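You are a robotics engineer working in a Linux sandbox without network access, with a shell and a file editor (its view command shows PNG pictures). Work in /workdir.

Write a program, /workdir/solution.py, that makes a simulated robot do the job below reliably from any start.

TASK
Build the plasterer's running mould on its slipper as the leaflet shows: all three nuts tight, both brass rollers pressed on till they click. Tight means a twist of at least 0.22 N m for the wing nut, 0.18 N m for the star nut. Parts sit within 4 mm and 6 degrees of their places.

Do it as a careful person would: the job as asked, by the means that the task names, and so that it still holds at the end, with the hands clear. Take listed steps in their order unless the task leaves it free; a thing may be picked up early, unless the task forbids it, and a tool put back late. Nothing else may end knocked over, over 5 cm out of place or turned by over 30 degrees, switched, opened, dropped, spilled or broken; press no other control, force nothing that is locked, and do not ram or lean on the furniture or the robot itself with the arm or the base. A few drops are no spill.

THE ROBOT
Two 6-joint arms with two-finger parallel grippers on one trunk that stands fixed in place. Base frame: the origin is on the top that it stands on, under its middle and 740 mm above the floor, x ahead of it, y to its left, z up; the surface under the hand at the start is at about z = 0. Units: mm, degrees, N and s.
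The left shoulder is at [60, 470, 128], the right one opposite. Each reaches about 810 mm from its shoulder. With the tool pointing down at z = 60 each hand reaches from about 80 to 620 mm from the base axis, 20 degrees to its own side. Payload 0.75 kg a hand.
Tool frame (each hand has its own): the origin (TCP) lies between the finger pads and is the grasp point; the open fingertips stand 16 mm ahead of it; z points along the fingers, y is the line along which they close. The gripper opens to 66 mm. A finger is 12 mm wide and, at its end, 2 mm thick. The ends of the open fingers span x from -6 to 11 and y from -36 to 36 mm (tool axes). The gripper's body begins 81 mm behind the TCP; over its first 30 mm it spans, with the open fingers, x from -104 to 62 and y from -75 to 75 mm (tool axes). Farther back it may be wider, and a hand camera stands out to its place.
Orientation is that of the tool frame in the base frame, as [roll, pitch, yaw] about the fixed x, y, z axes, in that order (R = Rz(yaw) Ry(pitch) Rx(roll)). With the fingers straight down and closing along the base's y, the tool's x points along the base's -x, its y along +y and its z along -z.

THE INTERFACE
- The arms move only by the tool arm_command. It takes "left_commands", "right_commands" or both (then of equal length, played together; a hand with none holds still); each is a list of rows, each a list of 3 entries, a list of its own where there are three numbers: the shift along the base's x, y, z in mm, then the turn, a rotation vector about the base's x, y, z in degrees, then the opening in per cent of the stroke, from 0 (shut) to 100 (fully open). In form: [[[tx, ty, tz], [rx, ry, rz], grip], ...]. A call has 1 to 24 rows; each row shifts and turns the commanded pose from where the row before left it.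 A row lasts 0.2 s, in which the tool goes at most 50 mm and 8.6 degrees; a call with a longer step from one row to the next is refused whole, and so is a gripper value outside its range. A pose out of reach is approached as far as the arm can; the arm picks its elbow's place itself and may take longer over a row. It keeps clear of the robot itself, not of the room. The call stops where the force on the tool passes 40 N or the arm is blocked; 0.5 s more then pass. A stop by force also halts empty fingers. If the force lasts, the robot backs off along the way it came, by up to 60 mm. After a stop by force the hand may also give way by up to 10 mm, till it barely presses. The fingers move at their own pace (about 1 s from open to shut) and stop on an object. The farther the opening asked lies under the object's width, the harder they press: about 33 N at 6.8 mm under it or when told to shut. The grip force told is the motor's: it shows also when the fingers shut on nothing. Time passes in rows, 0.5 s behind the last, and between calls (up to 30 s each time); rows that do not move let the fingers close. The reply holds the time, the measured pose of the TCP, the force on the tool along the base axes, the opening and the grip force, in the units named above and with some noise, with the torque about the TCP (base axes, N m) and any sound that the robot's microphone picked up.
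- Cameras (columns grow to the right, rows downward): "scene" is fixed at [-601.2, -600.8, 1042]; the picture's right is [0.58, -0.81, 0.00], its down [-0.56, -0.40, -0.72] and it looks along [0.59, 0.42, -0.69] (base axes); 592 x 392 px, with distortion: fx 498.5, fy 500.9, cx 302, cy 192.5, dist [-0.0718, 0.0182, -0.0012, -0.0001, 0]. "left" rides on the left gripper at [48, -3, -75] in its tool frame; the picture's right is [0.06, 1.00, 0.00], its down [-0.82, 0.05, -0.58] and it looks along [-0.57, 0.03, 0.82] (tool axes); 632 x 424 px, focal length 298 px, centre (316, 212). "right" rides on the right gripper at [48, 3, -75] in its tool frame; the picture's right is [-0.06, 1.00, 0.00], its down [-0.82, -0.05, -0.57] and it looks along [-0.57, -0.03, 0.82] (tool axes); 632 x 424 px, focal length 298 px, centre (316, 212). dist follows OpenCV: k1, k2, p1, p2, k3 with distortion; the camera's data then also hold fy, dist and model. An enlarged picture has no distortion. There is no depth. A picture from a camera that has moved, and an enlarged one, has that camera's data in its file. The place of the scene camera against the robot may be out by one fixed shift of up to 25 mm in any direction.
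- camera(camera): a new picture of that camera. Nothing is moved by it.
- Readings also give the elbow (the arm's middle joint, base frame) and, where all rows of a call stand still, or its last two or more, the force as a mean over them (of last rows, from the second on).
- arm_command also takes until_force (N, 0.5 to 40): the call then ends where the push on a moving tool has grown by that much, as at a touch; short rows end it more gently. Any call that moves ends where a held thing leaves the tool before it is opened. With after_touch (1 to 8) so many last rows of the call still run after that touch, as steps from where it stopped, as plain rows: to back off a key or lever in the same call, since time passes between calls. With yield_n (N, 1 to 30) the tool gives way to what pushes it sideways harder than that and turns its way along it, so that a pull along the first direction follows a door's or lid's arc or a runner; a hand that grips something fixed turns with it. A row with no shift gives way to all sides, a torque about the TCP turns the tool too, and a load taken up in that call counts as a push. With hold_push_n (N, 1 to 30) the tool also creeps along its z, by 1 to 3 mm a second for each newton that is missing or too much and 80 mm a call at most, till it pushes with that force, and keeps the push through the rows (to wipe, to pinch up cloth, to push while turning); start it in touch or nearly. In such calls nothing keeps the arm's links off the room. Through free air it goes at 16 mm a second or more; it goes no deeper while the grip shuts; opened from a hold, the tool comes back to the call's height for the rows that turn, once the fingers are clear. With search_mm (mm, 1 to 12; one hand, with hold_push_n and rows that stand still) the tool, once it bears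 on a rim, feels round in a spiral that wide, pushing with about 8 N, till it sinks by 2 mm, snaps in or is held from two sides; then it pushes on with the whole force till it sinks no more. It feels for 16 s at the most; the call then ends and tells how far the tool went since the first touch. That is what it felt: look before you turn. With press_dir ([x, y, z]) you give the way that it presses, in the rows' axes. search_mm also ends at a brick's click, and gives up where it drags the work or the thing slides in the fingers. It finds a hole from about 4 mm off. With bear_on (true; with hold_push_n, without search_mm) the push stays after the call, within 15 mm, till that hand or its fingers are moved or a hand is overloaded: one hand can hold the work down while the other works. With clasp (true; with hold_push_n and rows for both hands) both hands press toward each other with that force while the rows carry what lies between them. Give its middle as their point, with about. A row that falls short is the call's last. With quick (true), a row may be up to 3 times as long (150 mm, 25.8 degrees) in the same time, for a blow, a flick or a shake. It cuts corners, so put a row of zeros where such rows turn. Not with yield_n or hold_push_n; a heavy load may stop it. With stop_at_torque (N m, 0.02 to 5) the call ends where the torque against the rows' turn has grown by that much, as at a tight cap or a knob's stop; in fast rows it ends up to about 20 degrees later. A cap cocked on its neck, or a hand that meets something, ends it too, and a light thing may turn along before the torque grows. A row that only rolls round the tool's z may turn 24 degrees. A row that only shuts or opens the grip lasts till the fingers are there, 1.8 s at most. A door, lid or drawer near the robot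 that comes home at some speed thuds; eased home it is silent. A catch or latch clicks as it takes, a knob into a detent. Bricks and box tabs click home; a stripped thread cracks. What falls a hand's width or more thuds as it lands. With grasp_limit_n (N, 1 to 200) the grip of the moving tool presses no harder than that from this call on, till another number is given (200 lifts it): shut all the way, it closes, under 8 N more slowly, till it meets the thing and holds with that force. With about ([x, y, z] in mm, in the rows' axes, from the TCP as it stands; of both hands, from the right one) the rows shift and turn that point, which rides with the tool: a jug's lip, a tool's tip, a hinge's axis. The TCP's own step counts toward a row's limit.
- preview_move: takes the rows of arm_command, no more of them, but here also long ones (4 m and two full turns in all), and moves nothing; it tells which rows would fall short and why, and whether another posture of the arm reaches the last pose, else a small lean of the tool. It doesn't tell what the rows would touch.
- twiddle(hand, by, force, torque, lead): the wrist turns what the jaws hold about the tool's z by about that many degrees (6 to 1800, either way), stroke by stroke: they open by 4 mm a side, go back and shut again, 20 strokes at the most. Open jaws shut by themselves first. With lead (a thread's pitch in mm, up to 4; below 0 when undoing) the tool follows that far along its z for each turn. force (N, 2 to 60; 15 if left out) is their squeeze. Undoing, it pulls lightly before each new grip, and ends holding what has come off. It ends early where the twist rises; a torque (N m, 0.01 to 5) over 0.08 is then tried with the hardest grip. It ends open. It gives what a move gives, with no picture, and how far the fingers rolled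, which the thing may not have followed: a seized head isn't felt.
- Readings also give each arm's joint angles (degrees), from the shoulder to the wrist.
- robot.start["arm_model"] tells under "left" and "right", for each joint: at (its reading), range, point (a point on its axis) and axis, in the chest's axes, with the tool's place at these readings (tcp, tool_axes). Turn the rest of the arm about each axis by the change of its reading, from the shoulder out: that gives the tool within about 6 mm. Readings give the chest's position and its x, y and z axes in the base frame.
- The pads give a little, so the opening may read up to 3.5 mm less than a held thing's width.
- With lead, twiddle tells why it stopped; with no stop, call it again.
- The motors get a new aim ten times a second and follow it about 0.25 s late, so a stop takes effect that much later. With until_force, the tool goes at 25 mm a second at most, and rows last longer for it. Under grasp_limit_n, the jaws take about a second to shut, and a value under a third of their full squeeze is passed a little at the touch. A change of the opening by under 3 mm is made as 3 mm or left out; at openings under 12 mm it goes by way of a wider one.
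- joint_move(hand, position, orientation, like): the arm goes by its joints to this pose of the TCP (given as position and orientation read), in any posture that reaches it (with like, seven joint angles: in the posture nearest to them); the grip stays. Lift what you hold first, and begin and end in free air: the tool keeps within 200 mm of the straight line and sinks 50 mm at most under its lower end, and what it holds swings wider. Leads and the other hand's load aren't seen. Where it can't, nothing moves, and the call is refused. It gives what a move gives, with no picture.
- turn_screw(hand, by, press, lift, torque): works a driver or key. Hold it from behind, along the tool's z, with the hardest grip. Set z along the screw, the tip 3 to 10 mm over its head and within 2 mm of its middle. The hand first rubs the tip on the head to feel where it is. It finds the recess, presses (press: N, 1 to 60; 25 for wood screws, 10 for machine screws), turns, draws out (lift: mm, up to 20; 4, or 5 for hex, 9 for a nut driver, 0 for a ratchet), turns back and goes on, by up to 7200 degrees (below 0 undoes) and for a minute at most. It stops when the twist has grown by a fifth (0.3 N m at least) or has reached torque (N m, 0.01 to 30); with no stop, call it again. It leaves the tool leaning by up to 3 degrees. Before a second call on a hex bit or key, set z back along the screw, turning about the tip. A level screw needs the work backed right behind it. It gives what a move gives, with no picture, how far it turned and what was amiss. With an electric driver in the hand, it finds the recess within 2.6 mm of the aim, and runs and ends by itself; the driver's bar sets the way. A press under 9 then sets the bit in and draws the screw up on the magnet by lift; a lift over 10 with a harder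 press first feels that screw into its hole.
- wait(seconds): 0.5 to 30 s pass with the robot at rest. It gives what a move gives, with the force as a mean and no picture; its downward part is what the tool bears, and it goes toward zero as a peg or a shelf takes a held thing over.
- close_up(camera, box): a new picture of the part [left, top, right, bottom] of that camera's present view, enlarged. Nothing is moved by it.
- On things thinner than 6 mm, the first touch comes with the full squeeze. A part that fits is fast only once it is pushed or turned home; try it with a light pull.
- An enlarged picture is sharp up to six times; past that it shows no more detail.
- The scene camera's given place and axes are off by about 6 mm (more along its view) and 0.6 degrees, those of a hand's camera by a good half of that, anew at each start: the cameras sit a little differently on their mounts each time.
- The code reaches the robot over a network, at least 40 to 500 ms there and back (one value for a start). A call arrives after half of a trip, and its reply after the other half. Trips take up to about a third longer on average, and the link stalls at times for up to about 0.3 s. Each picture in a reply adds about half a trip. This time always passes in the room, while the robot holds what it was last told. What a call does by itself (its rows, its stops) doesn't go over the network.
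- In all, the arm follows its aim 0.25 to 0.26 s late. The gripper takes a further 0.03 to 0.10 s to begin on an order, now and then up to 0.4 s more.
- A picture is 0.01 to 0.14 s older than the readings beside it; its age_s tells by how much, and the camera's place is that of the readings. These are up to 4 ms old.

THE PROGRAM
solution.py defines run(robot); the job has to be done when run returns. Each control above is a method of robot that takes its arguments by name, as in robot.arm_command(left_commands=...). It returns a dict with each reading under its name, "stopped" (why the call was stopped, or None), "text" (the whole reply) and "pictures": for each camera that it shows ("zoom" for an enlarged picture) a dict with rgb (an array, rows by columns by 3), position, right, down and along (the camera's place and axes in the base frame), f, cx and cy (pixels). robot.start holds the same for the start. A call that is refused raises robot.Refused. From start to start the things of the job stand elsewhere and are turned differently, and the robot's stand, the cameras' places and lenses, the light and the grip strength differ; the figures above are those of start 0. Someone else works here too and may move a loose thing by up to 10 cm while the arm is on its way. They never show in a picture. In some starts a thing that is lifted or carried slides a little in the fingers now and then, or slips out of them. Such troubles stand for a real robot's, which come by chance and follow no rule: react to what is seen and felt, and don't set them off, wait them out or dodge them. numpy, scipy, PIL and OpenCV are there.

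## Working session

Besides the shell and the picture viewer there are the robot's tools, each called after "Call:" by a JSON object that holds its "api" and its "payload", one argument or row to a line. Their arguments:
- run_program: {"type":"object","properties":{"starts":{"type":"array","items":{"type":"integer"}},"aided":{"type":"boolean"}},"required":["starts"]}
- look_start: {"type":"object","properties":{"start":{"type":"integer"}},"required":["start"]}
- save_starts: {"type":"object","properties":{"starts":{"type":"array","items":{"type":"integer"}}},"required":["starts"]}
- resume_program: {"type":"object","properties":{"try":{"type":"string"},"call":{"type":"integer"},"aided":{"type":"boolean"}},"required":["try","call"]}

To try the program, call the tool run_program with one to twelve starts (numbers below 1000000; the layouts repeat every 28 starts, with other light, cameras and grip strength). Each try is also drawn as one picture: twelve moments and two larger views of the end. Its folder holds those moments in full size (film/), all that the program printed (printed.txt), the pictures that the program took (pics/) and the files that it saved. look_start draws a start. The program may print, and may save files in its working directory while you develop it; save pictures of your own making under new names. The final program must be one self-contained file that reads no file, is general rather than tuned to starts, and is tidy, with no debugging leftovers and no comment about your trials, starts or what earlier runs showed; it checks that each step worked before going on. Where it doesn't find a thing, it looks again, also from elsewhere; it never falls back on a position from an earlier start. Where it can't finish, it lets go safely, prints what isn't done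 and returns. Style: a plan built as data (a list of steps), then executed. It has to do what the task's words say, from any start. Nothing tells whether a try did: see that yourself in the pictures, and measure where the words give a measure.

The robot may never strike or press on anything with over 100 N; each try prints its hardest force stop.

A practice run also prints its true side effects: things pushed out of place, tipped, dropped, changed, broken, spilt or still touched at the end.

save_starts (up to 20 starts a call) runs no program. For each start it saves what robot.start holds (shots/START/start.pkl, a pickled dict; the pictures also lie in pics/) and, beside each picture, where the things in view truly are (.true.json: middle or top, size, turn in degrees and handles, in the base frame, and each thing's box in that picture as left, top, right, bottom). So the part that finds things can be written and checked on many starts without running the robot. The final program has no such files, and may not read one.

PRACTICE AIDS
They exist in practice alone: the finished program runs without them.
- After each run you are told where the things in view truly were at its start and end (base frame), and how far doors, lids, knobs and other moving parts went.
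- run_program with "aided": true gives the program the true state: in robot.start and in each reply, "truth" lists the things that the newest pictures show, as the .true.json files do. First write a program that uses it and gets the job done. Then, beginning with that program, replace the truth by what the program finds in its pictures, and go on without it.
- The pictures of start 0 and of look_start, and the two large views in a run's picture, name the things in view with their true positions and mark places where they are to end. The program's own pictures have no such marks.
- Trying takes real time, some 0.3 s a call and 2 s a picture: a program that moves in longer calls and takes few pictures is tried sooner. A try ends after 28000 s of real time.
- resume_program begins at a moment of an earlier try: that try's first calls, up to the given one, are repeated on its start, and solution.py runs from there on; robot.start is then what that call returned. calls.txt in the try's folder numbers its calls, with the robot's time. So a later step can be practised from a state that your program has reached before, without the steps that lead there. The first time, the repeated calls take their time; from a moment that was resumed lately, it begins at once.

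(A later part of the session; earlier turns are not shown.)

```bash
cd /workdir && cat src/g_hands.py
```

```text
# ---------------------------------------------------------------- grips

Grip = namedtuple("Grip", "cost pose held width play")
Move = namedtuple("Move", "cost grip opening")
NUDGED = (3, 3, 0.3, 0.3, 0.3, 4)
FAIR = 10.0


def slid(thing):
    """How far a thing may slide and turn in the fingers: mostly down, and about the line through the pads."""
    return (1.2, 0.7, 5, 6, 6, 6) if thing.name in SYMMETRY else (1.2, 0.7, 5, 1, 6, 1)


def pinch(point, heading, lean, roll=0.0):
    """The tool's pose with the ends of its pads on both sides of a point."""
    axes = downward(heading, lean) @ turn(X * roll)
    return pose(point - axes @ PADS, axes)


def cornered(height, lean):
    """Where the pads have to be for the lowest corner of the fingertips to be at this height."""
    return Z * (height + 5 * np.sqrt(2) * np.cos(np.radians(abs(lean) - 45)))


def grips(point, width, headings, leans, cost=0.0, skews=(0,), rolls=(0,), stays=0.0, shy=0.0):
    """Grips at a point, or with the fingertips' corner at a height; the pads stay shy of it by so much.
    Closing turns the thing by their skew, and by their roll but for a share that stays."""
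    def spot(heading, lean):
        back = turn(Z * heading) @ X * np.sign(lean) * shy
        return back + (cornered(point, lean) if np.isscalar(point) else point)

    return [Grip(cost + (lean / 35) ** 2 + abs(skew) / 20 + abs(roll) / 8, pinch(spot(heading, lean), heading + skew, lean, roll),
                 pinch(spot(heading, lean), heading, lean, stays * roll), width, np.array([0, 0, 0, abs(roll), 0, abs(skew)]) / 2)
            for lean in leans for heading in headings for skew in skews for roll in rolls]


ALL_ROUND, LEANS, STEEP, TILTS = range(0, 360, 10), range(-56, 57, 4), range(-56, 57, 8), (-22, -11, 11, 22)
SLANTED, STRETCHED = np.outer((1, -1), range(28, 57, 4)).ravel(), np.outer((1, -1), np.arange(44, 63, 1.5)).ravel()
ACROSS = [90 + side + off for side in (0, 180) for off in range(-30, 31, 10)]
GRIPS = {kind: sorted(ways, key=first) for kind, ways in {
    "slipper": grips((41.7, 0, 17), 32.6, (90, 270), range(-12, 13, 6)),
    "stock": grips((14, 0, 106), 18, (0, 180), range(-28, 29, 7)),
    "template": grips((-42.5, -10.75, 137), 2.5, (0, 180), range(-28, 29, 7)),
    "brace": grips((0, 23, 54), 15.8, (90, 270), range(-42, 43, 7)),
    "washer": grips(0.4, 21.5, ALL_ROUND, LEANS) + grips(1.6, 21.5, ALL_ROUND, LEANS, 0.3)
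    + grips((0, 0, 5.6), 21.5, ALL_ROUND, SLANTED, 0.5, rolls=range(-24, 25, 8), stays=0.8),
    "wing nut": grips(2.0, 15, ACROSS, LEANS) + grips(3.0, 15, ACROSS, STEEP, rolls=TILTS) + grips((0, 0, 16), 41, (0, 180), LEANS, 0.5)
    + [grip for y in (-15.5, 15.5) for grip in grips((0, y, 17), 3.6, (90, 270), STEEP, 1.5, (-40, -20, 0, 20, 40), (-15, 0, 15))],
    "star nut": grips((0, 0, 22.5), 30, range(30, 360, 60), LEANS, 0, (-20, -10, 0, 10, 20))
    + grips((0, 0, 22.5), 31, ALL_ROUND, STEEP, 1.0, rolls=(0,) + TILTS) + grips(19.0, 31, ALL_ROUND, STRETCHED, 1.5)
    + grips((0, 0, 24), 31, ALL_ROUND, (-28, -20, -14, -8, 8, 14, 20, 28), 4.0, rolls=(-30, -16, -10, -5, 5, 10, 16, 30), shy=6),
    "roller": grips(4.0, 24, ALL_ROUND, LEANS) + grips((0, 0, 12), 24, ALL_ROUND, STEEP, rolls=TILTS)
    + grips(10.0, 24, ALL_ROUND, STRETCHED, 1.0) + grips(12.0, 23, ALL_ROUND, STRETCHED, 8.0, shy=9),
}.items()}
FINE_SKINS = {kind: skin(SHAPES[kind], 2.5) for kind in SYMMETRY}


def way_up(arm, T):
    """The shift for each mm of height by which a hand comes to a pose and leaves it. Near its own shoulder, it follows its lean."""
    axis, side = T[:3, 2] / T[2, 2], unit(T[:3, 1] * (1, 1, 0))
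    return Z if arm.spare(arm.joints(T), OPEN) > 25 else axis - side * (axis @ side)


def span(arm, kind, start, grip):
    """The opening at which the fingers just clear a thing in a pose as they come down to a grip."""
    if kind not in FINE_SKINS:
        return grip.width + 1
    T = start @ grip.pose
    points = at(start, FINE_SKINS[kind]) - np.multiply.outer((0, 6, 12), way_up(arm, T))[:, None]
    x, y, z = (at(inv(T), np.vstack(points)) - FINGERTIPS).T
    return 2 * (np.abs(y) + 0.1 * z)[(z < 1) & (np.abs(x) < 5.5 - 0.28 * z)].max(initial=grip.width / 2)


def overhang(T, opening, level):
    """How far a tool pose has to rise for the fingers to stay above a level."""
    return max(level + 0.3 - at(T, finger_skin(opening))[:, 2].min(), 0.0)


def remembered(method):
    """Has a method of an arm, a tool pose and further values keep its answers till the hands' memo is cleared."""
    def lookup(self, arm, T, *rest):
        key = (method, arm, np.round(T * 20).astype(int).tobytes(), rest)
        if key not in self.memo:
            self.memo[key] = method(self, arm, T, *rest)
        return self.memo[key]
    return lookup


# ---------------------------------------------------------------- taking and putting

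class Hands:
    """Taking things and putting them somewhere."""

    def __init__(self, cell):
        self.cell, self.failures, self.memo = cell, [], {}

    def footing(self, T):
        """The level that the fingers have to stay above for a thing in this pose."""
        tray = self.cell.one("tray")
        return tray.solids[0].high[2] if over(tray, T[:3, 3]) else round(T[2, 3] + 1.2 * (T[2, 3] > 100), 1)

    def obstacles(self, thing, level):
        """All but a thing itself that stands higher than a level."""
        if (thing, level) not in self.memo:
            bodies = [body.shape for body in self.cell.things if body.known and body is not thing] + [TRUNK]
            kept = [([solid for solid in solids if at(T, solid.corners)[:, 2].max() > level + 2], T) for solids, T in bodies]
            self.memo[thing, level] = [body for body in kept if body[0]]
        return self.memo[thing, level]

    @remembered
    def strain(self, arm, T):
        """How ill a tool pose suits an arm; infinite where it is out of reach. Poses like those that failed count as ill."""
        q = arm.joints(T)
        if joint_room(q) < 0.4 or joint_room(arm.joints(moved(T, way_up(arm, T) * 30))) < 0.2:
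            return np.inf
        failed = sum(3 * np.exp(-(norm(step_of(inv(F) @ T)) / 18) ** 2) for F in self.failures)
        return failed + 1.0 / joint_room(q) + 0.3 * (q[3] / 60) ** 2 + (max(50 - q[2], 0) / 30) ** 2 + 0.2 * (q[5] / 170) ** 2

    @remembered
    def crowding(self, arm, T, opening, thing, level):
        """How narrow it is for the hand to come down to a pose at a thing; infinite if it can't."""
        obstacles, above = self.obstacles(thing, level), at(T, HAND_SKIN)[:, 2].min() - level
        if above < 5 or overhang(T, opening, level) > 0.6 or arm.spare(arm.joints(T), opening) < -9:
            return np.inf
        if gaps(at(T, finger_skin(opening)), obstacles, 1).min() < 0.7:
            return np.inf
        path = [arm.joints(moved(T, shift)) for shift in np.outer((0, 6, 15, 30), way_up(arm, T))]
        fingers, rest, _ = self.cell.room(arm, path, obstacles, opening, within=16, floor=-16)
        return 3 / fingers + 12 / rest + (max(12 - above, 0) / 4) ** 2 if fingers > 0.7 and rest > 4 else np.inf

    @remembered
    def hindrance(self, arm, T, opening):
        """How near the robot's own check comes to keeping the hand from a pose; infinite if it does."""
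        if arm.spare(arm.joints(T), opening) > 25:
            return 0.0
        if abs(arm.opening - opening) > 5:
            arm.set_grip(opening)
        inwards = T[:3, 1] * np.sign(T[:3, 1] @ (arm.shoulder - T[:3, 3]))
        T = moved(T, inwards * (opening - arm.opening) / 2)
        for rise, margin, cost in ((0, 1, np.inf), (22, 3, np.inf), (0, 3, 6.0), (0, 5.5, 2.5), (0, 8, 0.8)):
            if not self.cell.reaches(arm, moved(T, way_up(arm, T) * rise), margin):
                return cost
        return 0.0

    def ending(self, arm, T, width, thing, level):
        """How ill it suits to let go of a thing at this tool pose, or as much higher as the fingers need."""
        cost = self.strain(arm, T)
        rise = overhang(T, width + 8, level) if cost < np.inf else np.inf
        if rise > 6 or arm.spare(arm.joints(T), width + 8) < 16:
            return np.inf
        return cost + rise / 4 + self.crowding(arm, moved(T, Z * rise), width + 8, thing, level)

    def best_move(self, arm, thing, start, goals, bound=np.inf):
        """The best way for an arm to take a thing from a pose to one of the goals at less than a cost, or None."""
        here, there, best = self.footing(start), self.footing(goals[0]), None
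        in_reach = all(norm(T[:3, 3] - arm.shoulder) < 800 for T in (start, goals[0]))
        for grip in GRIPS[thing.name] if in_reach else ():
            if grip.cost + 2.2 >= bound:
                break
            T, ways = start @ grip.pose, []
            cost = grip.cost + self.strain(arm, T)
            for slack in (4, 8, 13) if cost + 2.1 < bound else ():
                opening = min(span(arm, thing.name, start, grip) + slack, OPEN)
                crowding = self.crowding(arm, T, opening, thing, here)
                if crowding == np.inf:
                    break
                ways.append(Move(cost + 4 / slack + crowding, grip, opening))
            if ways and min(way.cost for way in ways) + 0.9 < bound:
                more = min(self.ending(arm, goal @ grip.held, grip.width, thing, there) for goal in goals)
                for way in ways:
                    hindrance = self.hindrance(arm, T, way.opening) if way.cost + more < bound else 0.0
                    if way.cost + more + hindrance < bound:
                        best = way._replace(cost=way.cost + more + hindrance)
                        bound = best.cost
                    if hindrance > 0:
                        break
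        return best

    def choose(self, arm, things, goals, limit=np.inf):
        """The best way within a limit of cost to take one of the things to one of the goals: (thing, move) or None."""
        best = None
        for thing in sorted(things, key=lambda thing: -thing.pose[0, 3]):
            move = self.best_move(arm, thing, thing.pose, goals, limit)
            if move:
                best, limit = (thing, move), move.cost
        return best

    def watch(self, arm, thing, *others):
        """Look at a thing, first in the whole view with all round it and then enlarged."""
        cell, self.memo = self.cell, {}
        slacks = {thing: slid(thing) if thing is arm.load else NUDGED}
        seen = cell.look(arm, [*others, thing], slacks=slacks)[thing]
        points = at(thing.pose, SKINS[thing.name])
        if cell.frame(arm, points) is not None:
            seen = cell.look(arm, [thing], points, slacks)[thing]
        return seen

    def confirm(self, arm, thing, *others):
        """Make sure that a thing is about where it should be, if need be from other sides."""
        for attempt in range(3):
            if self.watch(arm, thing, *others):
                return
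            here = unit(thing.pose[:3, 3] - arm.camera.pose[:3, 3])
            if attempt == 2 or not self.cell.go_and_see(arm, at(thing.pose, SKINS[thing.name][::20]), 170, liking=lambda ray: -ray @ here):
                raise Trouble("the %s isn't where it should be" % thing.name, thing)

    def approach(self, arm, thing, local, opening):
        """Bring the hand to 2 mm above a tool pose in a thing's frame, looking at the thing on the way."""
        cell, way = self.cell, way_up(arm, thing.pose @ local)
        hover = max(at(thing.pose, SKINS[thing.name])[:, 2].max() + 14 - at(thing.pose @ local, PADS)[2], 25)
        arm.set_grip(opening or 18)
        cell.travel(arm, moved(thing.pose @ local, way * hover))
        arm.pause()
        seen = self.watch(arm, thing, *cell.landmarks(thing))
        if not seen:
            self.failures.append(thing.pose @ local)
            raise Trouble("the %s isn't where it was" % thing.name, thing)
        if not opening:
            arm.set_grip(0)
        if self.crowding(arm, thing.pose @ local, max(opening - 4, 0), thing, self.footing(thing.pose)) == np.inf:
            raise Trouble("there is too little room at the %s" % thing.name)
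        arm.settle(moved(thing.pose @ local, way * (hover - 4)), 1.5)
        arm.line(moved(thing.pose @ local, way * 4))
        cell.look(arm, [thing], at(thing.pose, SKINS[thing.name]))
        arm.settle(moved(thing.pose @ local, way * 2), 1.0, tries=3)

    def take(self, arm, thing, move):
        grip = move.grip
        self.cell.park(self.cell.other(arm))
        self.approach(arm, thing, grip.pose, move.opening)
        arm.line(thing.pose @ grip.pose, free=False)
        off = step_of(inv(arm.pose) @ thing.pose @ grip.pose)
        log('   off', off, arm.short)
        self.failures.append(thing.pose @ grip.pose)
        if abs(off[1]) > (move.opening - span(arm, thing.name, thing.pose, grip)) / 2 + 1 or norm(off[:3]) > (3.5 if thing.name == "washer" else 6):
            raise Trouble("the fingers don't get round the %s" % thing.name)
        arm.set_grip(0)
        if not max(grip.width - 4.5, 0.3 * grip.width) < arm.opening < grip.width + 4.5:
            raise Trouble("the fingers missed the %s" % thing.name, thing)
        self.failures.pop()
        held = arm.pose @ nudge(off * (1, 0, 1, 0, 1, 0)) @ inv(grip.held)
        thing.put(arm, held, grip.play + (0.8, 0.4, 0.8, 1, 1.2, 2), arm.pose @ pose(PADS))
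        thing.loosen((0, 0, 0, 0, 0, 6 * (thing.name in SYMMETRY)))
        arm.load, arm.clamp = thing, arm.opening

    @staticmethod
    def lift(arm, height, plumb=8.0):
        """Rise by a height, the first of it straight up."""
        start, way = arm.pose, way_up(arm, arm.pose)
        if way is not Z:
            arm.line(moved(start, Z * plumb))
        arm.line(moved(start, Z * plumb + way * (height - plumb)))

    def grab(self, arm, thing, move):
        """Take a thing, lift it clear, and see how it lies in the fingers."""
        self.take(arm, thing, move)
        self.lift(arm, *{"stock": (40, 25), "template": (25, 20)}.get(thing.name, [30]))
        seen = self.watch(arm, thing)
        log('in hand', thing.name, seen, arm.opening, step_of(inv(move.grip.held) @ inv(thing.local)))

    @staticmethod
    def tool_for(arm, T):
        """The tool's pose that brings its load to this pose."""
        return T @ inv(arm.load.local)

    def cramped(self, arm, goal):
        """Whether the hand can't bring its load to a goal, as that now lies in the fingers."""
        T, level = self.tool_for(arm, goal), self.footing(goal)
        rise = overhang(T, arm.clamp + 8, level)
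        q = arm.joints(moved(T, Z * rise))
        fingers, rest, _ = self.cell.room(arm, [q], self.obstacles(arm.load, level), arm.clamp + 4, within=8, floor=-2)
        return rise > 10 or joint_room(q) < -0.2 or fingers < -0.5 or rest < 3

    def landing(self, arm, goals):
        """The goal that suits the load best as it lies in the hand."""
        def cost(goal):
            T = self.tool_for(arm, goal)
            return min(self.ending(arm, T, arm.clamp, arm.load, self.footing(goal)), 50) + min(self.strain(arm, T), 50) / 100

        self.memo = {}
        for goal in sorted(goals, key=cost):
            if not self.cramped(arm, goal):
                return goal
        raise Trouble("there is no room to put the %s down" % arm.load.name)

    def let_go(self, arm, parent, T, spreads):
        """Open the fingers, note the load as resting in that pose, and rise clear of it."""
        thing, arm.load = arm.load, None
        arm.set_grip(min(arm.opening + 9, OPEN))
        thing.put(parent, T, spreads)
        tips = at(arm.pose, finger_skin(arm.opening))[:, 2].min()
        self.lift(arm, max(at(T, SKINS[thing.name])[:, 2].max() + 16 - tips, 20))

    def lower(self, arm, goal, entry):
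        """Let the load down in short, light steps; gives how far above the goal it stopped."""
        thing = arm.load
        for step in (4, 4, 6, 7, 7, 7, 7, 7):
            before = thing.pose[2, 3] - goal[2, 3]
            arm.line(self.tool_for(arm, moved(goal, Z * max(min(before, entry) - step, -1.5))), 6, free=False)
            height = thing.pose[2, 3] - goal[2, 3]
            log('   lower', step_of(inv(goal) @ thing.pose))
            if height < 0.7 or before - height < 1.0:
                break
        return height

    def sighting(self, arm, T, target):
        """A tool pose near this one from which the hand's camera sees some points past its load."""
        cell, thing = self.cell, arm.load
        obstacles, load = cell.around(arm, thing), at(thing.local, SKINS[thing.name])
        rated = []
        for heading in range(0, 360, 30):
            for far in (0, 12, 24):
                near = moved(T, turn(Z * heading) @ X * far)
                eye, q = at(near, arm.camera.local[:3, 3]), arm.joints(near)
                depth = cast(obstacles + [(arm.fingers.solids, near), (thing.solids, near @ thing.local)], eye, unit(target - eye))[0]
                hidden = (depth < np.linalg.norm(target - eye, axis=1) - 6).mean()
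                if joint_room(q) > 0.5:
                    rated.append((hidden + far / 100, len(rated), near, q))
        for _, _, near, q in sorted(rated):
            if cell.room(arm, [q], obstacles, load=load).min() > 7:
                return near
        return T

    def put(self, arm, parent, goals, entry=0.0, mouth=(0, 0, 0), near_enough=3.5):
        """Bring the load to one of the goals, on a thing or on the bench, and let go of it there; gives its pose on that.
        It starts to go onto a pin or into a hole at the height of entry, with the point that is its mouth."""
        cell, thing = self.cell, arm.load
        local = self.landing(arm, goals) if parent is None else inv(parent.pose) @ self.landing(arm, goals)

        def goal(height=0.0):
            return moved(local if parent is None else parent.pose @ local, Z * height)

        def ring():
            return at(goal(entry), np.array(mouth) + [(x, y, 0) for x in (-7, 0, 7) for y in (-7, 0, 7)])

        def look(things, enlarged=True):
            points = np.vstack([at(thing.pose, SKINS[thing.name]), ring()]) if enlarged else None
            seen, self.memo = cell.look(arm, things, points, {thing: slid(thing), parent: NUDGED}), {}
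            if self.cramped(arm, goal()):
                raise Trouble("the %s lies badly in the fingers" % thing.name)
            return seen

        near = [body for body in cell.things if parent is not None and (
            body is parent or body.parent is parent and norm(body.pose[:3, 3] - goal()[:3, 3]) < 150)]
        rise = overhang(self.tool_for(arm, goal()), arm.clamp + 8, goal()[2, 3])
        entry = max(entry, rise)
        cell.travel(arm, self.sighting(arm, self.tool_for(arm, goal(entry + 15)), ring()))
        arm.pause()
        seen = [look(near + [thing], enlarged) for enlarged in (False, True)]
        if near and not any(result[body] for result in seen for body in near):
            raise Trouble("the %s isn't where it was" % parent.name, parent)
        arm.line(self.tool_for(arm, goal(entry + 7)))
        for deeper in (0, 0, 1.7, -1.7, 3.4, -3.4):
            look([thing] + near)
            aside = deeper * unit((thing.pose - arm.camera.pose)[:3, 3] * (1, 1, 0))
            arm.settle(self.tool_for(arm, moved(goal(entry + 3), aside)), 0.6 if entry > rise else 1.0, at(thing.local, mouth))
            log('   aligned', deeper, step_of(inv(goal()) @ thing.pose))
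            if self.lower(arm, moved(goal(rise), aside), entry - rise) < near_enough:
                self.let_go(arm, parent, goal(), (0.4, 0.4, 1.5, 0.5, 0.5, 1.5) if entry > rise else (1, 1, 0.1, 0.1, 0.1, 2))
                return local
            arm.line(self.tool_for(arm, goal(entry + 5)))
            thing.loosen(np.multiply(slid(thing), 0.3), arm.pivot())
        raise Trouble("the %s doesn't go on" % thing.name)

    @staticmethod
    def creep(arm, T):
        """Go to a pose in short steps that sink little, so as to press only lightly on what the fingers rest on."""
        sink = 2.5
        for left in range(int(norm((T - arm.pose)[:3, 3]) / 3.5) + 1, 0, -1):
            step = blend(arm.pose, T, 1 / left)
            reply = arm.line(moved(step, Z * max(arm.pose[2, 3] - sink - step[2, 3], 0)), 5, free=False)
            sink = np.interp(reply[arm.side + "_force"][2], (4, 12), (2.5, -1))

    def drag(self, arm, washer, goals):
        """Draw a washer that can't be pinched into the open, with a corner of the shut fingertips in its hole."""
        level, hole = self.footing(washer.pose), at(washer.pose, Z * 5)
        obstacles = self.obstacles(washer, level)
        start = np.r_[hole[:2], level + 2.5]
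        if hole[2] > level + 13:
            return False

        def gap(a, b):
            return gaps(np.linspace(a, b, 15), obstacles, 40).min()

        rays = [turn(Z * heading) @ X for heading in range(0, 360, 15)]
        turns = [start + ray * far for ray in rays for far in (7, 14, 24) if gap(start, start + ray * far) > min(gap(start, start), 11.5) - 0.3]
        ways = [(via, via + ray * far) for via in turns if gap(via, via) > 12 for ray in rays[::2] for far in (10, 25, 40)]
        ways = [(via, end) for via, end in ways if gap(via, end) > 12
                and all(self.footing(pose(end * (1, 1, 0) + 11 * ray)) == level for ray in rays[::6])]
        ways.sort(key=lambda way: (norm(way[0] - start) + norm(way[1] - way[0])) / 6 - min(gap(way[1], way[1]), 32) - way[1][0] / 8)
        tried = []
        for via, end in ways:
            if len(tried) < 8 and all(norm(end - other) > 10 for other in tried):
                tried.append(end)
                move = self.best_move(arm, washer, pose(end - Z * 2.5), goals, FAIR)
                points = [hole - Z * 3, start + unit(via - start) * 6 - Z * 0.5, via - Z * 0.5, end - Z * 0.5]
                rated = [(sum(self.strain(arm, T) + self.crowding(arm, T, 0, washer, level) for T in path) + 4 * grip.cost, k, path)
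                         for k, grip in enumerate(grips(0, 0, ALL_ROUND, (-52, -45, -38, 38, 45, 52)) * bool(move))
                         for path in [[pose(point) @ grip.pose for point in points]]]
                for cost, _, path in sorted(rated)[:12]:
                    if cost < np.inf and all(self.hindrance(arm, T, 0) < np.inf for T in path):
                        log('drag', start, via, end, cost, move.cost)
                        self.cell.park(self.cell.other(arm))
                        self.approach(arm, washer, inv(washer.pose) @ moved(path[0], Z * 2), 0)
                        shift = at(washer.pose, Z * 5) - hole
                        for T in path:
                            self.creep(arm, moved(T, shift * (1, 1, 0)))
                        self.lift(arm, 30)
                        washer.put(None, pose(end - Z * 2.5 + shift * (1, 1, 0)), (2, 2, 0.1, 0.1, 0.1, 2))
                        self.confirm(arm, washer, *self.cell.landmarks(washer))
                        return True
        return False
```

```bash
cd /workdir && cat src/j_job.py
```

```text
# ---------------------------------------------------------------- the job

Seat = namedtuple("Seat", "pose entry mouth near_enough turns")
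Thread = namedtuple("Thread", "bottom pitch height ahead opening torque")
STOCK_TOP, ROLLER_HOME, HOLD = 146.5, 24.3, 12.0
THREADS = {"wing nut": Thread(bottom=39.0, pitch=1.25, height=20.5, ahead=66, opening=52, torque=0.5),
           "star nut": Thread(bottom=148.0, pitch=1.25, height=33.0, ahead=90, opening=46, torque=0.4)}


def seat_of(kind, sign):
    """Where a part goes on the slipper, on its left (+1) or right (-1); for a nut, where its thread takes."""
    return {"stock": Seat(flat(0, 0, 22), 18.0, (0, 0, -18), 4.0, [0]),
            "brace": Seat(flat(42, 65.8 * sign, 22, 90 + 90 * sign), 31.0, (0, -41, 0), 4.0, [0]),
            "washer": Seat(flat(42, 107 * sign, 34), 19.0, (0, 0, 0), 10.0, ALL_ROUND),
            "wing nut": Seat(flat(42, 107 * sign, 46.5), 6.5, (0, 0, 0), 3.5, ALL_ROUND),
            "template": Seat(flat(0, 0, 22), 16.5, (12, 0, 123.5), 5.0, [0]),
            "star nut": Seat(flat(12, 0, 155), 7.0, (0, 0, 0), 4.0, ALL_ROUND),
            "roller": Seat(flat(-50, 115 * sign, 26), 8.5, (0, 0, 0), 5.0, ALL_ROUND)}[kind]


class Job(Hands):
    """The steps that the plan is made of."""

    def __init__(self, cell):
        super().__init__(cell)
        self.scout, self.slipper, self.fitted = Scout(cell), cell.one("slipper"), {}

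    def loose(self, kind):
        """The parts of a kind that aren't fitted yet."""
        self.scout.find([kind])
        things = [thing for thing in self.cell.all(kind) if thing.known and thing not in self.fitted.values()]
        if not things:
            raise Trouble("the %s can't be found" % kind)
        return things

    def goals(self, kind, arm):
        seat = seat_of(kind, arm.sign)
        return [self.slipper.pose @ seat.pose @ flat(0, 0, 0, a) for a in seat.turns]

    def free_spots(self, thing, arm):
        """Spots of the bench in this arm's reach with room for a thing, the handiest first."""
        others = [body.shape for body in self.cell.things if body.known and body is not thing]
        bench = np.array([(x, y * arm.sign, 0.0) for x in range(200, 381, 30) for y in range(200, 381, 30)])
        bench = bench[gaps(bench, others, 100) > 40 + np.abs(SKINS[thing.name][:, :2]).max()]
        return [pose(spot) for spot in sorted(bench, key=lambda spot: np.hypot(spot[0] - 280, abs(spot[1]) - 260))]

    def rests(self, thing, arm):
        """Where to put a thing down for this arm: on the work, which both arms reach, or on the bench; (parent, pose)."""
        spots = [(self.slipper, self.slipper.pose @ flat(-10, 76 * arm.sign, 22))]
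        if thing.name in SYMMETRY and ("stock", 1) in self.fitted:
            spots = [(self.slipper, self.slipper.pose @ flat(42, 0, STOCK_TOP))]
        spots = [spot for spot in spots if not any(norm((body.pose - spot[1])[:3, 3]) < 20 for body in self.cell.things)]
        return spots + [(None, spot) for spot in self.free_spots(thing, arm)[:2]]

    def move_to(self, porters, things, parent, poses, limit):
        """Have one of some arms put one of the things down in one of the poses; gives that thing."""
        for porter in porters:
            chosen = self.choose(porter, things, poses, limit)
            if chosen:
                log('shift', porter.side, chosen[0].name, poses[0][:3, 3], 'cost', chosen[1].cost, step_of(chosen[1].grip.pose), chosen[1].opening)
                self.grab(porter, *chosen)
                self.put(porter, parent, poses)
                self.confirm(porter, chosen[0], *self.cell.landmarks(chosen[0]))
                return chosen[0]
        return None

    def pass_on(self, arm, things, goals, limit):
        """Have either arm put one of the things where this arm can bring it to one of the goals from."""
        period = SYMMETRY.get(things[0].name, 360)
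        for parent, spot in self.rests(things[0], arm):
            rated = {heading: self.best_move(arm, things[0], spot @ flat(0, 0, 0, heading), goals, FAIR)
                     for heading in range(0, period, 180 if period == 360 else 30)}
            rated = {heading: move.cost for heading, move in rated.items() if move}
            poses = [spot @ flat(0, 0, 0, a) for heading, cost in rated.items() if cost < min(rated.values()) + 0.6
                     for a in range(heading, 360, period)]
            if poses and self.move_to((arm, self.cell.other(arm)), things, parent, poses, limit):
                return True
        return False

    def open_up(self, things, limit):
        """Bring one of some things that are hard to get at into the open, with the arm on its side."""
        for thing in things:
            arm = self.cell.left if thing.pose[1, 3] > 0 else self.cell.right
            for spot in self.free_spots(thing, arm)[:2]:
                poses = [spot @ flat(0, 0, 0, a) for a in ALL_ROUND]
                if self.move_to([arm], [thing], None, poses, limit) or thing.name == "washer" and self.drag(arm, thing, poses):
                    return True
        return False

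    def neighbours(self, things):
        """The other loose parts that lie close to some things."""
        return [body for body in self.cell.things if body.name in PAIRED + ("star nut",) and body.known and body.parent is None
                and body not in things and any(gaps(thing.pose[None, :3, 3], [body.shape], 70) < 70 for thing in things)]

    def within_reach(self, kind, arm):
        """Shift parts of a kind about till this arm can bring one to its place; gives it and the move."""
        for _ in range(7):
            things, goals, self.memo = self.loose(kind), self.goals(kind, arm), {}
            for limit in (FAIR, np.inf):
                chosen = self.choose(arm, things, goals, limit)
                if chosen:
                    return chosen
                if kind not in HOLDERS and (self.pass_on(arm, things, goals, limit) or self.open_up(things, limit)
                                            or self.open_up(self.neighbours(things), limit)):
                    break
            else:
                break
        raise Trouble("the %s hand can't get at the %s" % (arm.side, kind))

    def touch(self, arm, spot, force):
        """Bear down with the shut fingertips at a tool pose in the slipper's frame."""
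        cell, slipper = self.cell, self.slipper
        arm.set_grip(0)
        cell.travel(arm, moved(slipper.pose @ spot, Z * 22))
        arm.pause()
        if self.watch(arm, slipper) is False:
            raise Trouble("the slipper isn't where it was", slipper)
        arm.settle(moved(slipper.pose @ spot, Z * 4), 1.0, FINGERTIPS)
        arm.line(moved(slipper.pose @ spot, -Z * 1.5), free=False)
        return arm.bear(-Z * force)

    def window(self, arm, nut, T, opening):
        """The longest run of readings through which the last joint turns the open hand clear of everything."""
        q, obstacles = arm.joints(T), self.cell.around(arm, nut)
        rooms = {roll: self.cell.room(arm, [np.r_[q[:5], roll]], obstacles, opening, within=10) for roll in range(-168, 169, 3)}
        for margin in (6, 5, 4, 3):
            runs = groupby(rooms, key=lambda roll: (rooms[roll][:2] > (1, margin)).all())
            run = max((list(rolls) for clear, rolls in runs if clear), key=len, default=[0])
            if run[-1] - run[0] > SYMMETRY[nut.name] + 4:
                return run[0], run[-1]
        raise Trouble("there is no room to turn the %s" % nut.name)

    # ---- the steps

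    def survey(self, kind, arm):
        self.scout.survey()

    def centre(self, kind, arm):
        """Draw the slipper to where each arm reaches its own half and both reach the middle."""
        cell, slipper = self.cell, self.slipper
        others = [body.shape for body in cell.things if body.known and body is not slipper] + [TRUNK]
        rated = []
        for x in range(196, 217, 4):
            for y in range(-20, 17, 4):
                for heading in (-6, -3, 0, 3, 6):
                    goal = flat(x, y, 0, heading)
                    points = np.vstack([at(blend(slipper.pose, goal, share), SKINS[kind][::3]) for share in (0.5, 1)])
                    cost = ((x - 208) / 8) ** 2 + ((y + 3) / 10) ** 2 + (heading / 4) ** 2
                    rated.append((cost + (16 - gaps(points, others, 16).min()) ** 2 / 12, len(rated), goal))
        goal = min(rated)[2]
        log('centre', step_of(goal), min(rated)[0])
        off = step_of(inv(goal) @ slipper.pose)
        if norm(off[:2]) < 6 and abs(off[5]) < 3:
            return
        for hand in (arm, cell.other(arm)):
            chosen = self.choose(hand, [slipper], [goal])
            if chosen:
                break
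        else:
            raise Trouble("neither hand can get at the slipper")
        self.take(hand, *chosen)
        for lead in (0, 0.7):
            short = (goal - slipper.pose)[:3, 3].clip(-12, 12) * (1, 1, 0)
            hand.line(self.tool_for(hand, moved(goal, lead * short)), pace=8, free=False)
            hand.pause()
            slipper.loosen((1, 1, 0.3, 0.3, 0.3, 4))
            cell.look(hand, [slipper])
        self.let_go(hand, None, flat(*slipper.pose[:2, 3], 0, heading_of(slipper.pose)), (2, 2, 0.1, 0.05, 0.05, 2))
        self.lift(hand, 40)
        self.confirm(hand, slipper)
        log('slipper', step_of(slipper.pose))
        if norm(step_of(inv(goal) @ slipper.pose)[[0, 1, 5]] / (8, 10, 5)) > 1:
            raise Trouble("the slipper isn't in the middle")

    def hand_over(self, kind, arm):
        """Put a part where this arm can take it, unless one is there already."""
        self.within_reach(kind, arm)

    def fit(self, kind, arm):
        """Put a part in its place on this arm's side."""
        slipper, seat = self.slipper, seat_of(kind, arm.sign)
        if arm.load is None:
            thing, move = self.within_reach(kind, arm)
            log('move', kind, 'cost', move.cost, step_of(move.grip.pose), move.opening)
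            self.grab(arm, thing, move)
        thing = arm.load
        local = self.put(arm, slipper, self.goals(kind, arm), seat.entry, seat.mouth, seat.near_enough)
        slipper.loosen((0.5, 0.5, 0, 0, 0, 0.3))
        self.confirm(arm, thing, slipper)
        off = step_of(inv(local) @ thing.local)
        log('seated', kind, off)
        if norm(off[:2]) > 3.2 or abs(off[2]) > (4.5 if kind in SYMMETRY else 3) or norm(off[3:5]) > 5:
            raise Trouble("the %s doesn't sit right" % kind)
        play = flat(*off[:2] * (kind == "washer"), 0, off[5] * (kind in THREADS))
        thing.put(slipper, slipper.pose @ local @ play, (0.3, 0.3, 0.3, 0.2, 0.2, 0.5))
        self.fitted[kind, arm.sign] = thing

    def tighten(self, kind, arm):
        """Screw a nut down stroke by stroke and draw it tight, while the other hand holds the slipper."""
        cell, slipper, helper = self.cell, self.slipper, self.cell.other(arm)
        nut, thread = self.fitted[kind, arm.sign], THREADS[kind]
        self.touch(helper, flat(-12, 105 * helper.sign, 22) @ pinch(cornered(0, 25), 90 * helper.sign, 25), HOLD)

        def grip(height):
            return slipper.pose @ pose(np.r_[nut.local[:2, 3], height + thread.height], downward(heading_of(nut.local) + thread.ahead))

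        def start():
            T = grip(nut.local[2, 3])
            roll = arm.joints(T)[5]
            return T @ flat(0, 0, 0, least + (roll - least) % SYMMETRY[kind] - roll)

        least, most = self.window(arm, nut, grip(thread.bottom), thread.opening)
        log('window', least, most)
        arm.set_grip(thread.opening)
        cell.travel(arm, moved(start(), Z * 25))
        arm.pause()
        self.watch(arm, nut, slipper)
        arm.settle(moved(start(), Z * 15), 1.0)
        snug, twist = False, 0.0
        for stroke in range(30):
            arm.settle(start(), 1.2, tries=3)
            arm.bear(0 * Z)
            arm.set_grip(0)
            before = arm.q[5]
            log('stroke', stroke, 'grip', arm.opening, 'q6 %.0f' % before, 'nut', nut.local[:3, 3], 'S', step_of(slipper.pose)[[0, 1, 5]])
            if not snug and arm.roll(most - arm.q[5], 12, stop_at_torque=0.12)["stopped"]:
                snug = True
                helper.bear(-Z * HOLD)
            if snug:
                arm.bear(-4 * Z)
            while snug and twist < thread.torque and arm.q[5] < most:
                arm.roll(4)
                twist = arm.pause(2)[arm.side + "_torque"][2]
                log('   q6 %.0f twist %.2f' % (arm.q[5], twist), arm.opening)
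            turned = arm.q[5] - before
            nut.local = moved(nut.local @ flat(0, 0, 0, -turned), -Z * thread.pitch * turned / 360)
            nut.loosen((0, 0, 0.2, 0, 0, 5 + 10 * snug))
            slipper.loosen((0.7, 0.7, 0, 0, 0, 0.3))
            arm.bear(0 * Z)
            arm.set_grip(thread.opening)
            if twist >= thread.torque:
                break
            arm.roll(arm.joints(start())[5] - arm.q[5])
            cell.look(arm, [slipper, nut], at(nut.pose, SKINS[kind]), {slipper: NUDGED, nut: (0, 0, 1, 0, 0, 25)})
            snug = snug and twist > 0.1
            if abs(arm.joints(start())[5] - arm.q[5]) > 20:
                arm.roll(arm.joints(start())[5] - arm.q[5])
        self.lift(arm, 35)
        self.lift(helper, 35)
        nut.loosen((0, 0, 1, 0, 0, 0))
        self.watch(arm, nut, slipper)
        log('tight', kind, twist, nut.local[:3, 3])
        if twist < thread.torque or nut.local[2, 3] > thread.bottom + 2.5:
            raise Trouble("the %s isn't tight" % kind)

    def press(self, kind, arm):
        """Press a roller home on its pin with the fingertips."""
        roller, slipper = self.fitted[kind, arm.sign], self.slipper
        top = flat(*roller.local[:2, 3], roller.local[2, 3] + 18)
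        rated = [(grip.cost + self.strain(arm, T) + self.crowding(arm, T, 0, roller, 22), k, top @ grip.pose)
                 for k, grip in enumerate(grips(0, 0, range(0, 360, 30), (-10, -5, 0, 5, 10)))
                 for T in [slipper.pose @ top @ grip.pose]]
        log('press', min(rated)[:2])
        heard = self.touch(arm, min(rated)[2], 4)["text"]
        for force in (8, 12, 16, 20, 25, 30):
            if "snap" not in heard and "click" not in heard:
                heard = arm.bear(-Z * force)["text"] + arm.pause(2)["text"]
                log('  force', force, at(inv(slipper.pose) @ arm.pose, FINGERTIPS), "snap" in heard)
        self.lift(arm, 30)
        roller.loosen((0, 0, 3, 0, 0, 0))
        self.confirm(arm, roller, slipper)
        log('pressed', step_of(roller.local))
        if "snap" not in heard and "click" not in heard and roller.local[2, 3] > ROLLER_HOME:
            raise Trouble("the roller doesn't click home")

    def clear(self, kind, arm):
        """Take both hands away from the work."""
        for hand in (arm, self.cell.other(arm)):
            self.cell.park(hand)

    # ---- when a step fails

    def recover(self, lost, keep):
        """Ease off, rise clear and look for what was lost. A load is put down unless it is to be kept."""
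        for thing in lost:
            self.scout.lose(thing)
        for arm in self.cell.arms:
            if arm.pose[2, 3] < 230:
                arm.bear(0 * Z)
                if arm.load is self.slipper:
                    self.let_go(arm, None, self.slipper.pose, NUDGED)
                if arm.load is None and arm.grip == 0 and arm.opening > 1:
                    arm.set_grip(min(arm.opening + 9, OPEN))
                self.lift(arm, max(110 - arm.pose[2, 3], 35))
        self.scout.find({thing.name for thing in lost})
        for arm in self.cell.arms:
            thing = arm.load
            if thing is not None and not keep(arm):
                if thing.name in HOLDERS:
                    holder, seat = self.cell.one(HOLDERS[thing.name][0]), seat_of(thing.name, 1)
                    self.put(arm, holder, [holder.pose], seat.entry, seat.mouth, seat.near_enough)
                else:
                    self.put(arm, None, [spot @ flat(0, 0, 0, a) for spot in self.free_spots(thing, arm)[:6] for a in ALL_ROUND])

    def attempt(self, action, kind, side):
        """Do a step of the plan, trying again after a trouble; tells whether it got done."""
        arm, lost = getattr(self.cell, side), None
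        for tries in range(8):
            self.memo = {}
            try:
                if lost is not None:
                    self.recover(lost, lambda hand: action == "fit" and hand is arm and tries % 2)
                if action != "survey":
                    self.loose("slipper")
                getattr(self, action)(kind, arm)
                return True
            except (Trouble, self.cell.robot.Refused) as trouble:
                print("%s %s (%s): %s" % (action, kind, side, trouble))
                log('TROUBLE', trouble)
                lost = getattr(trouble, "lost", ())
        for last in (lambda: self.recover(lost, lambda hand: False), lambda: self.clear(kind, arm)):
            try:
                last()
            except (Trouble, self.cell.robot.Refused) as trouble:
                print("while stopping:", trouble)
        return False


PLAN = [
    ("survey", "things", "left"),
    ("centre", "slipper", "left"),
    ("hand_over", "brace", "left"),
    ("fit", "stock", "left"),
    ("fit", "brace", "right"),
    ("fit", "brace", "left"),
    ("fit", "washer", "right"),
    ("fit", "washer", "left"),
    ("fit", "wing nut", "right"),
    ("tighten", "wing nut", "right"),
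    ("fit", "wing nut", "left"),
    ("tighten", "wing nut", "left"),
    ("fit", "template", "left"),
    ("fit", "star nut", "left"),
    ("tighten", "star nut", "left"),
    ("fit", "roller", "left"),
    ("press", "roller", "left"),
    ("fit", "roller", "right"),
    ("press", "roller", "right"),
    ("clear", "hands", "right"),
]


def run(robot):
    job = Job(Cell(robot))
    for done, step in enumerate(PLAN):
        if not job.attempt(*step):
            print("Not done:", "; ".join("%s %s (%s)" % left for left in PLAN[done:]))
            return
    print("The running mould is built.")
```

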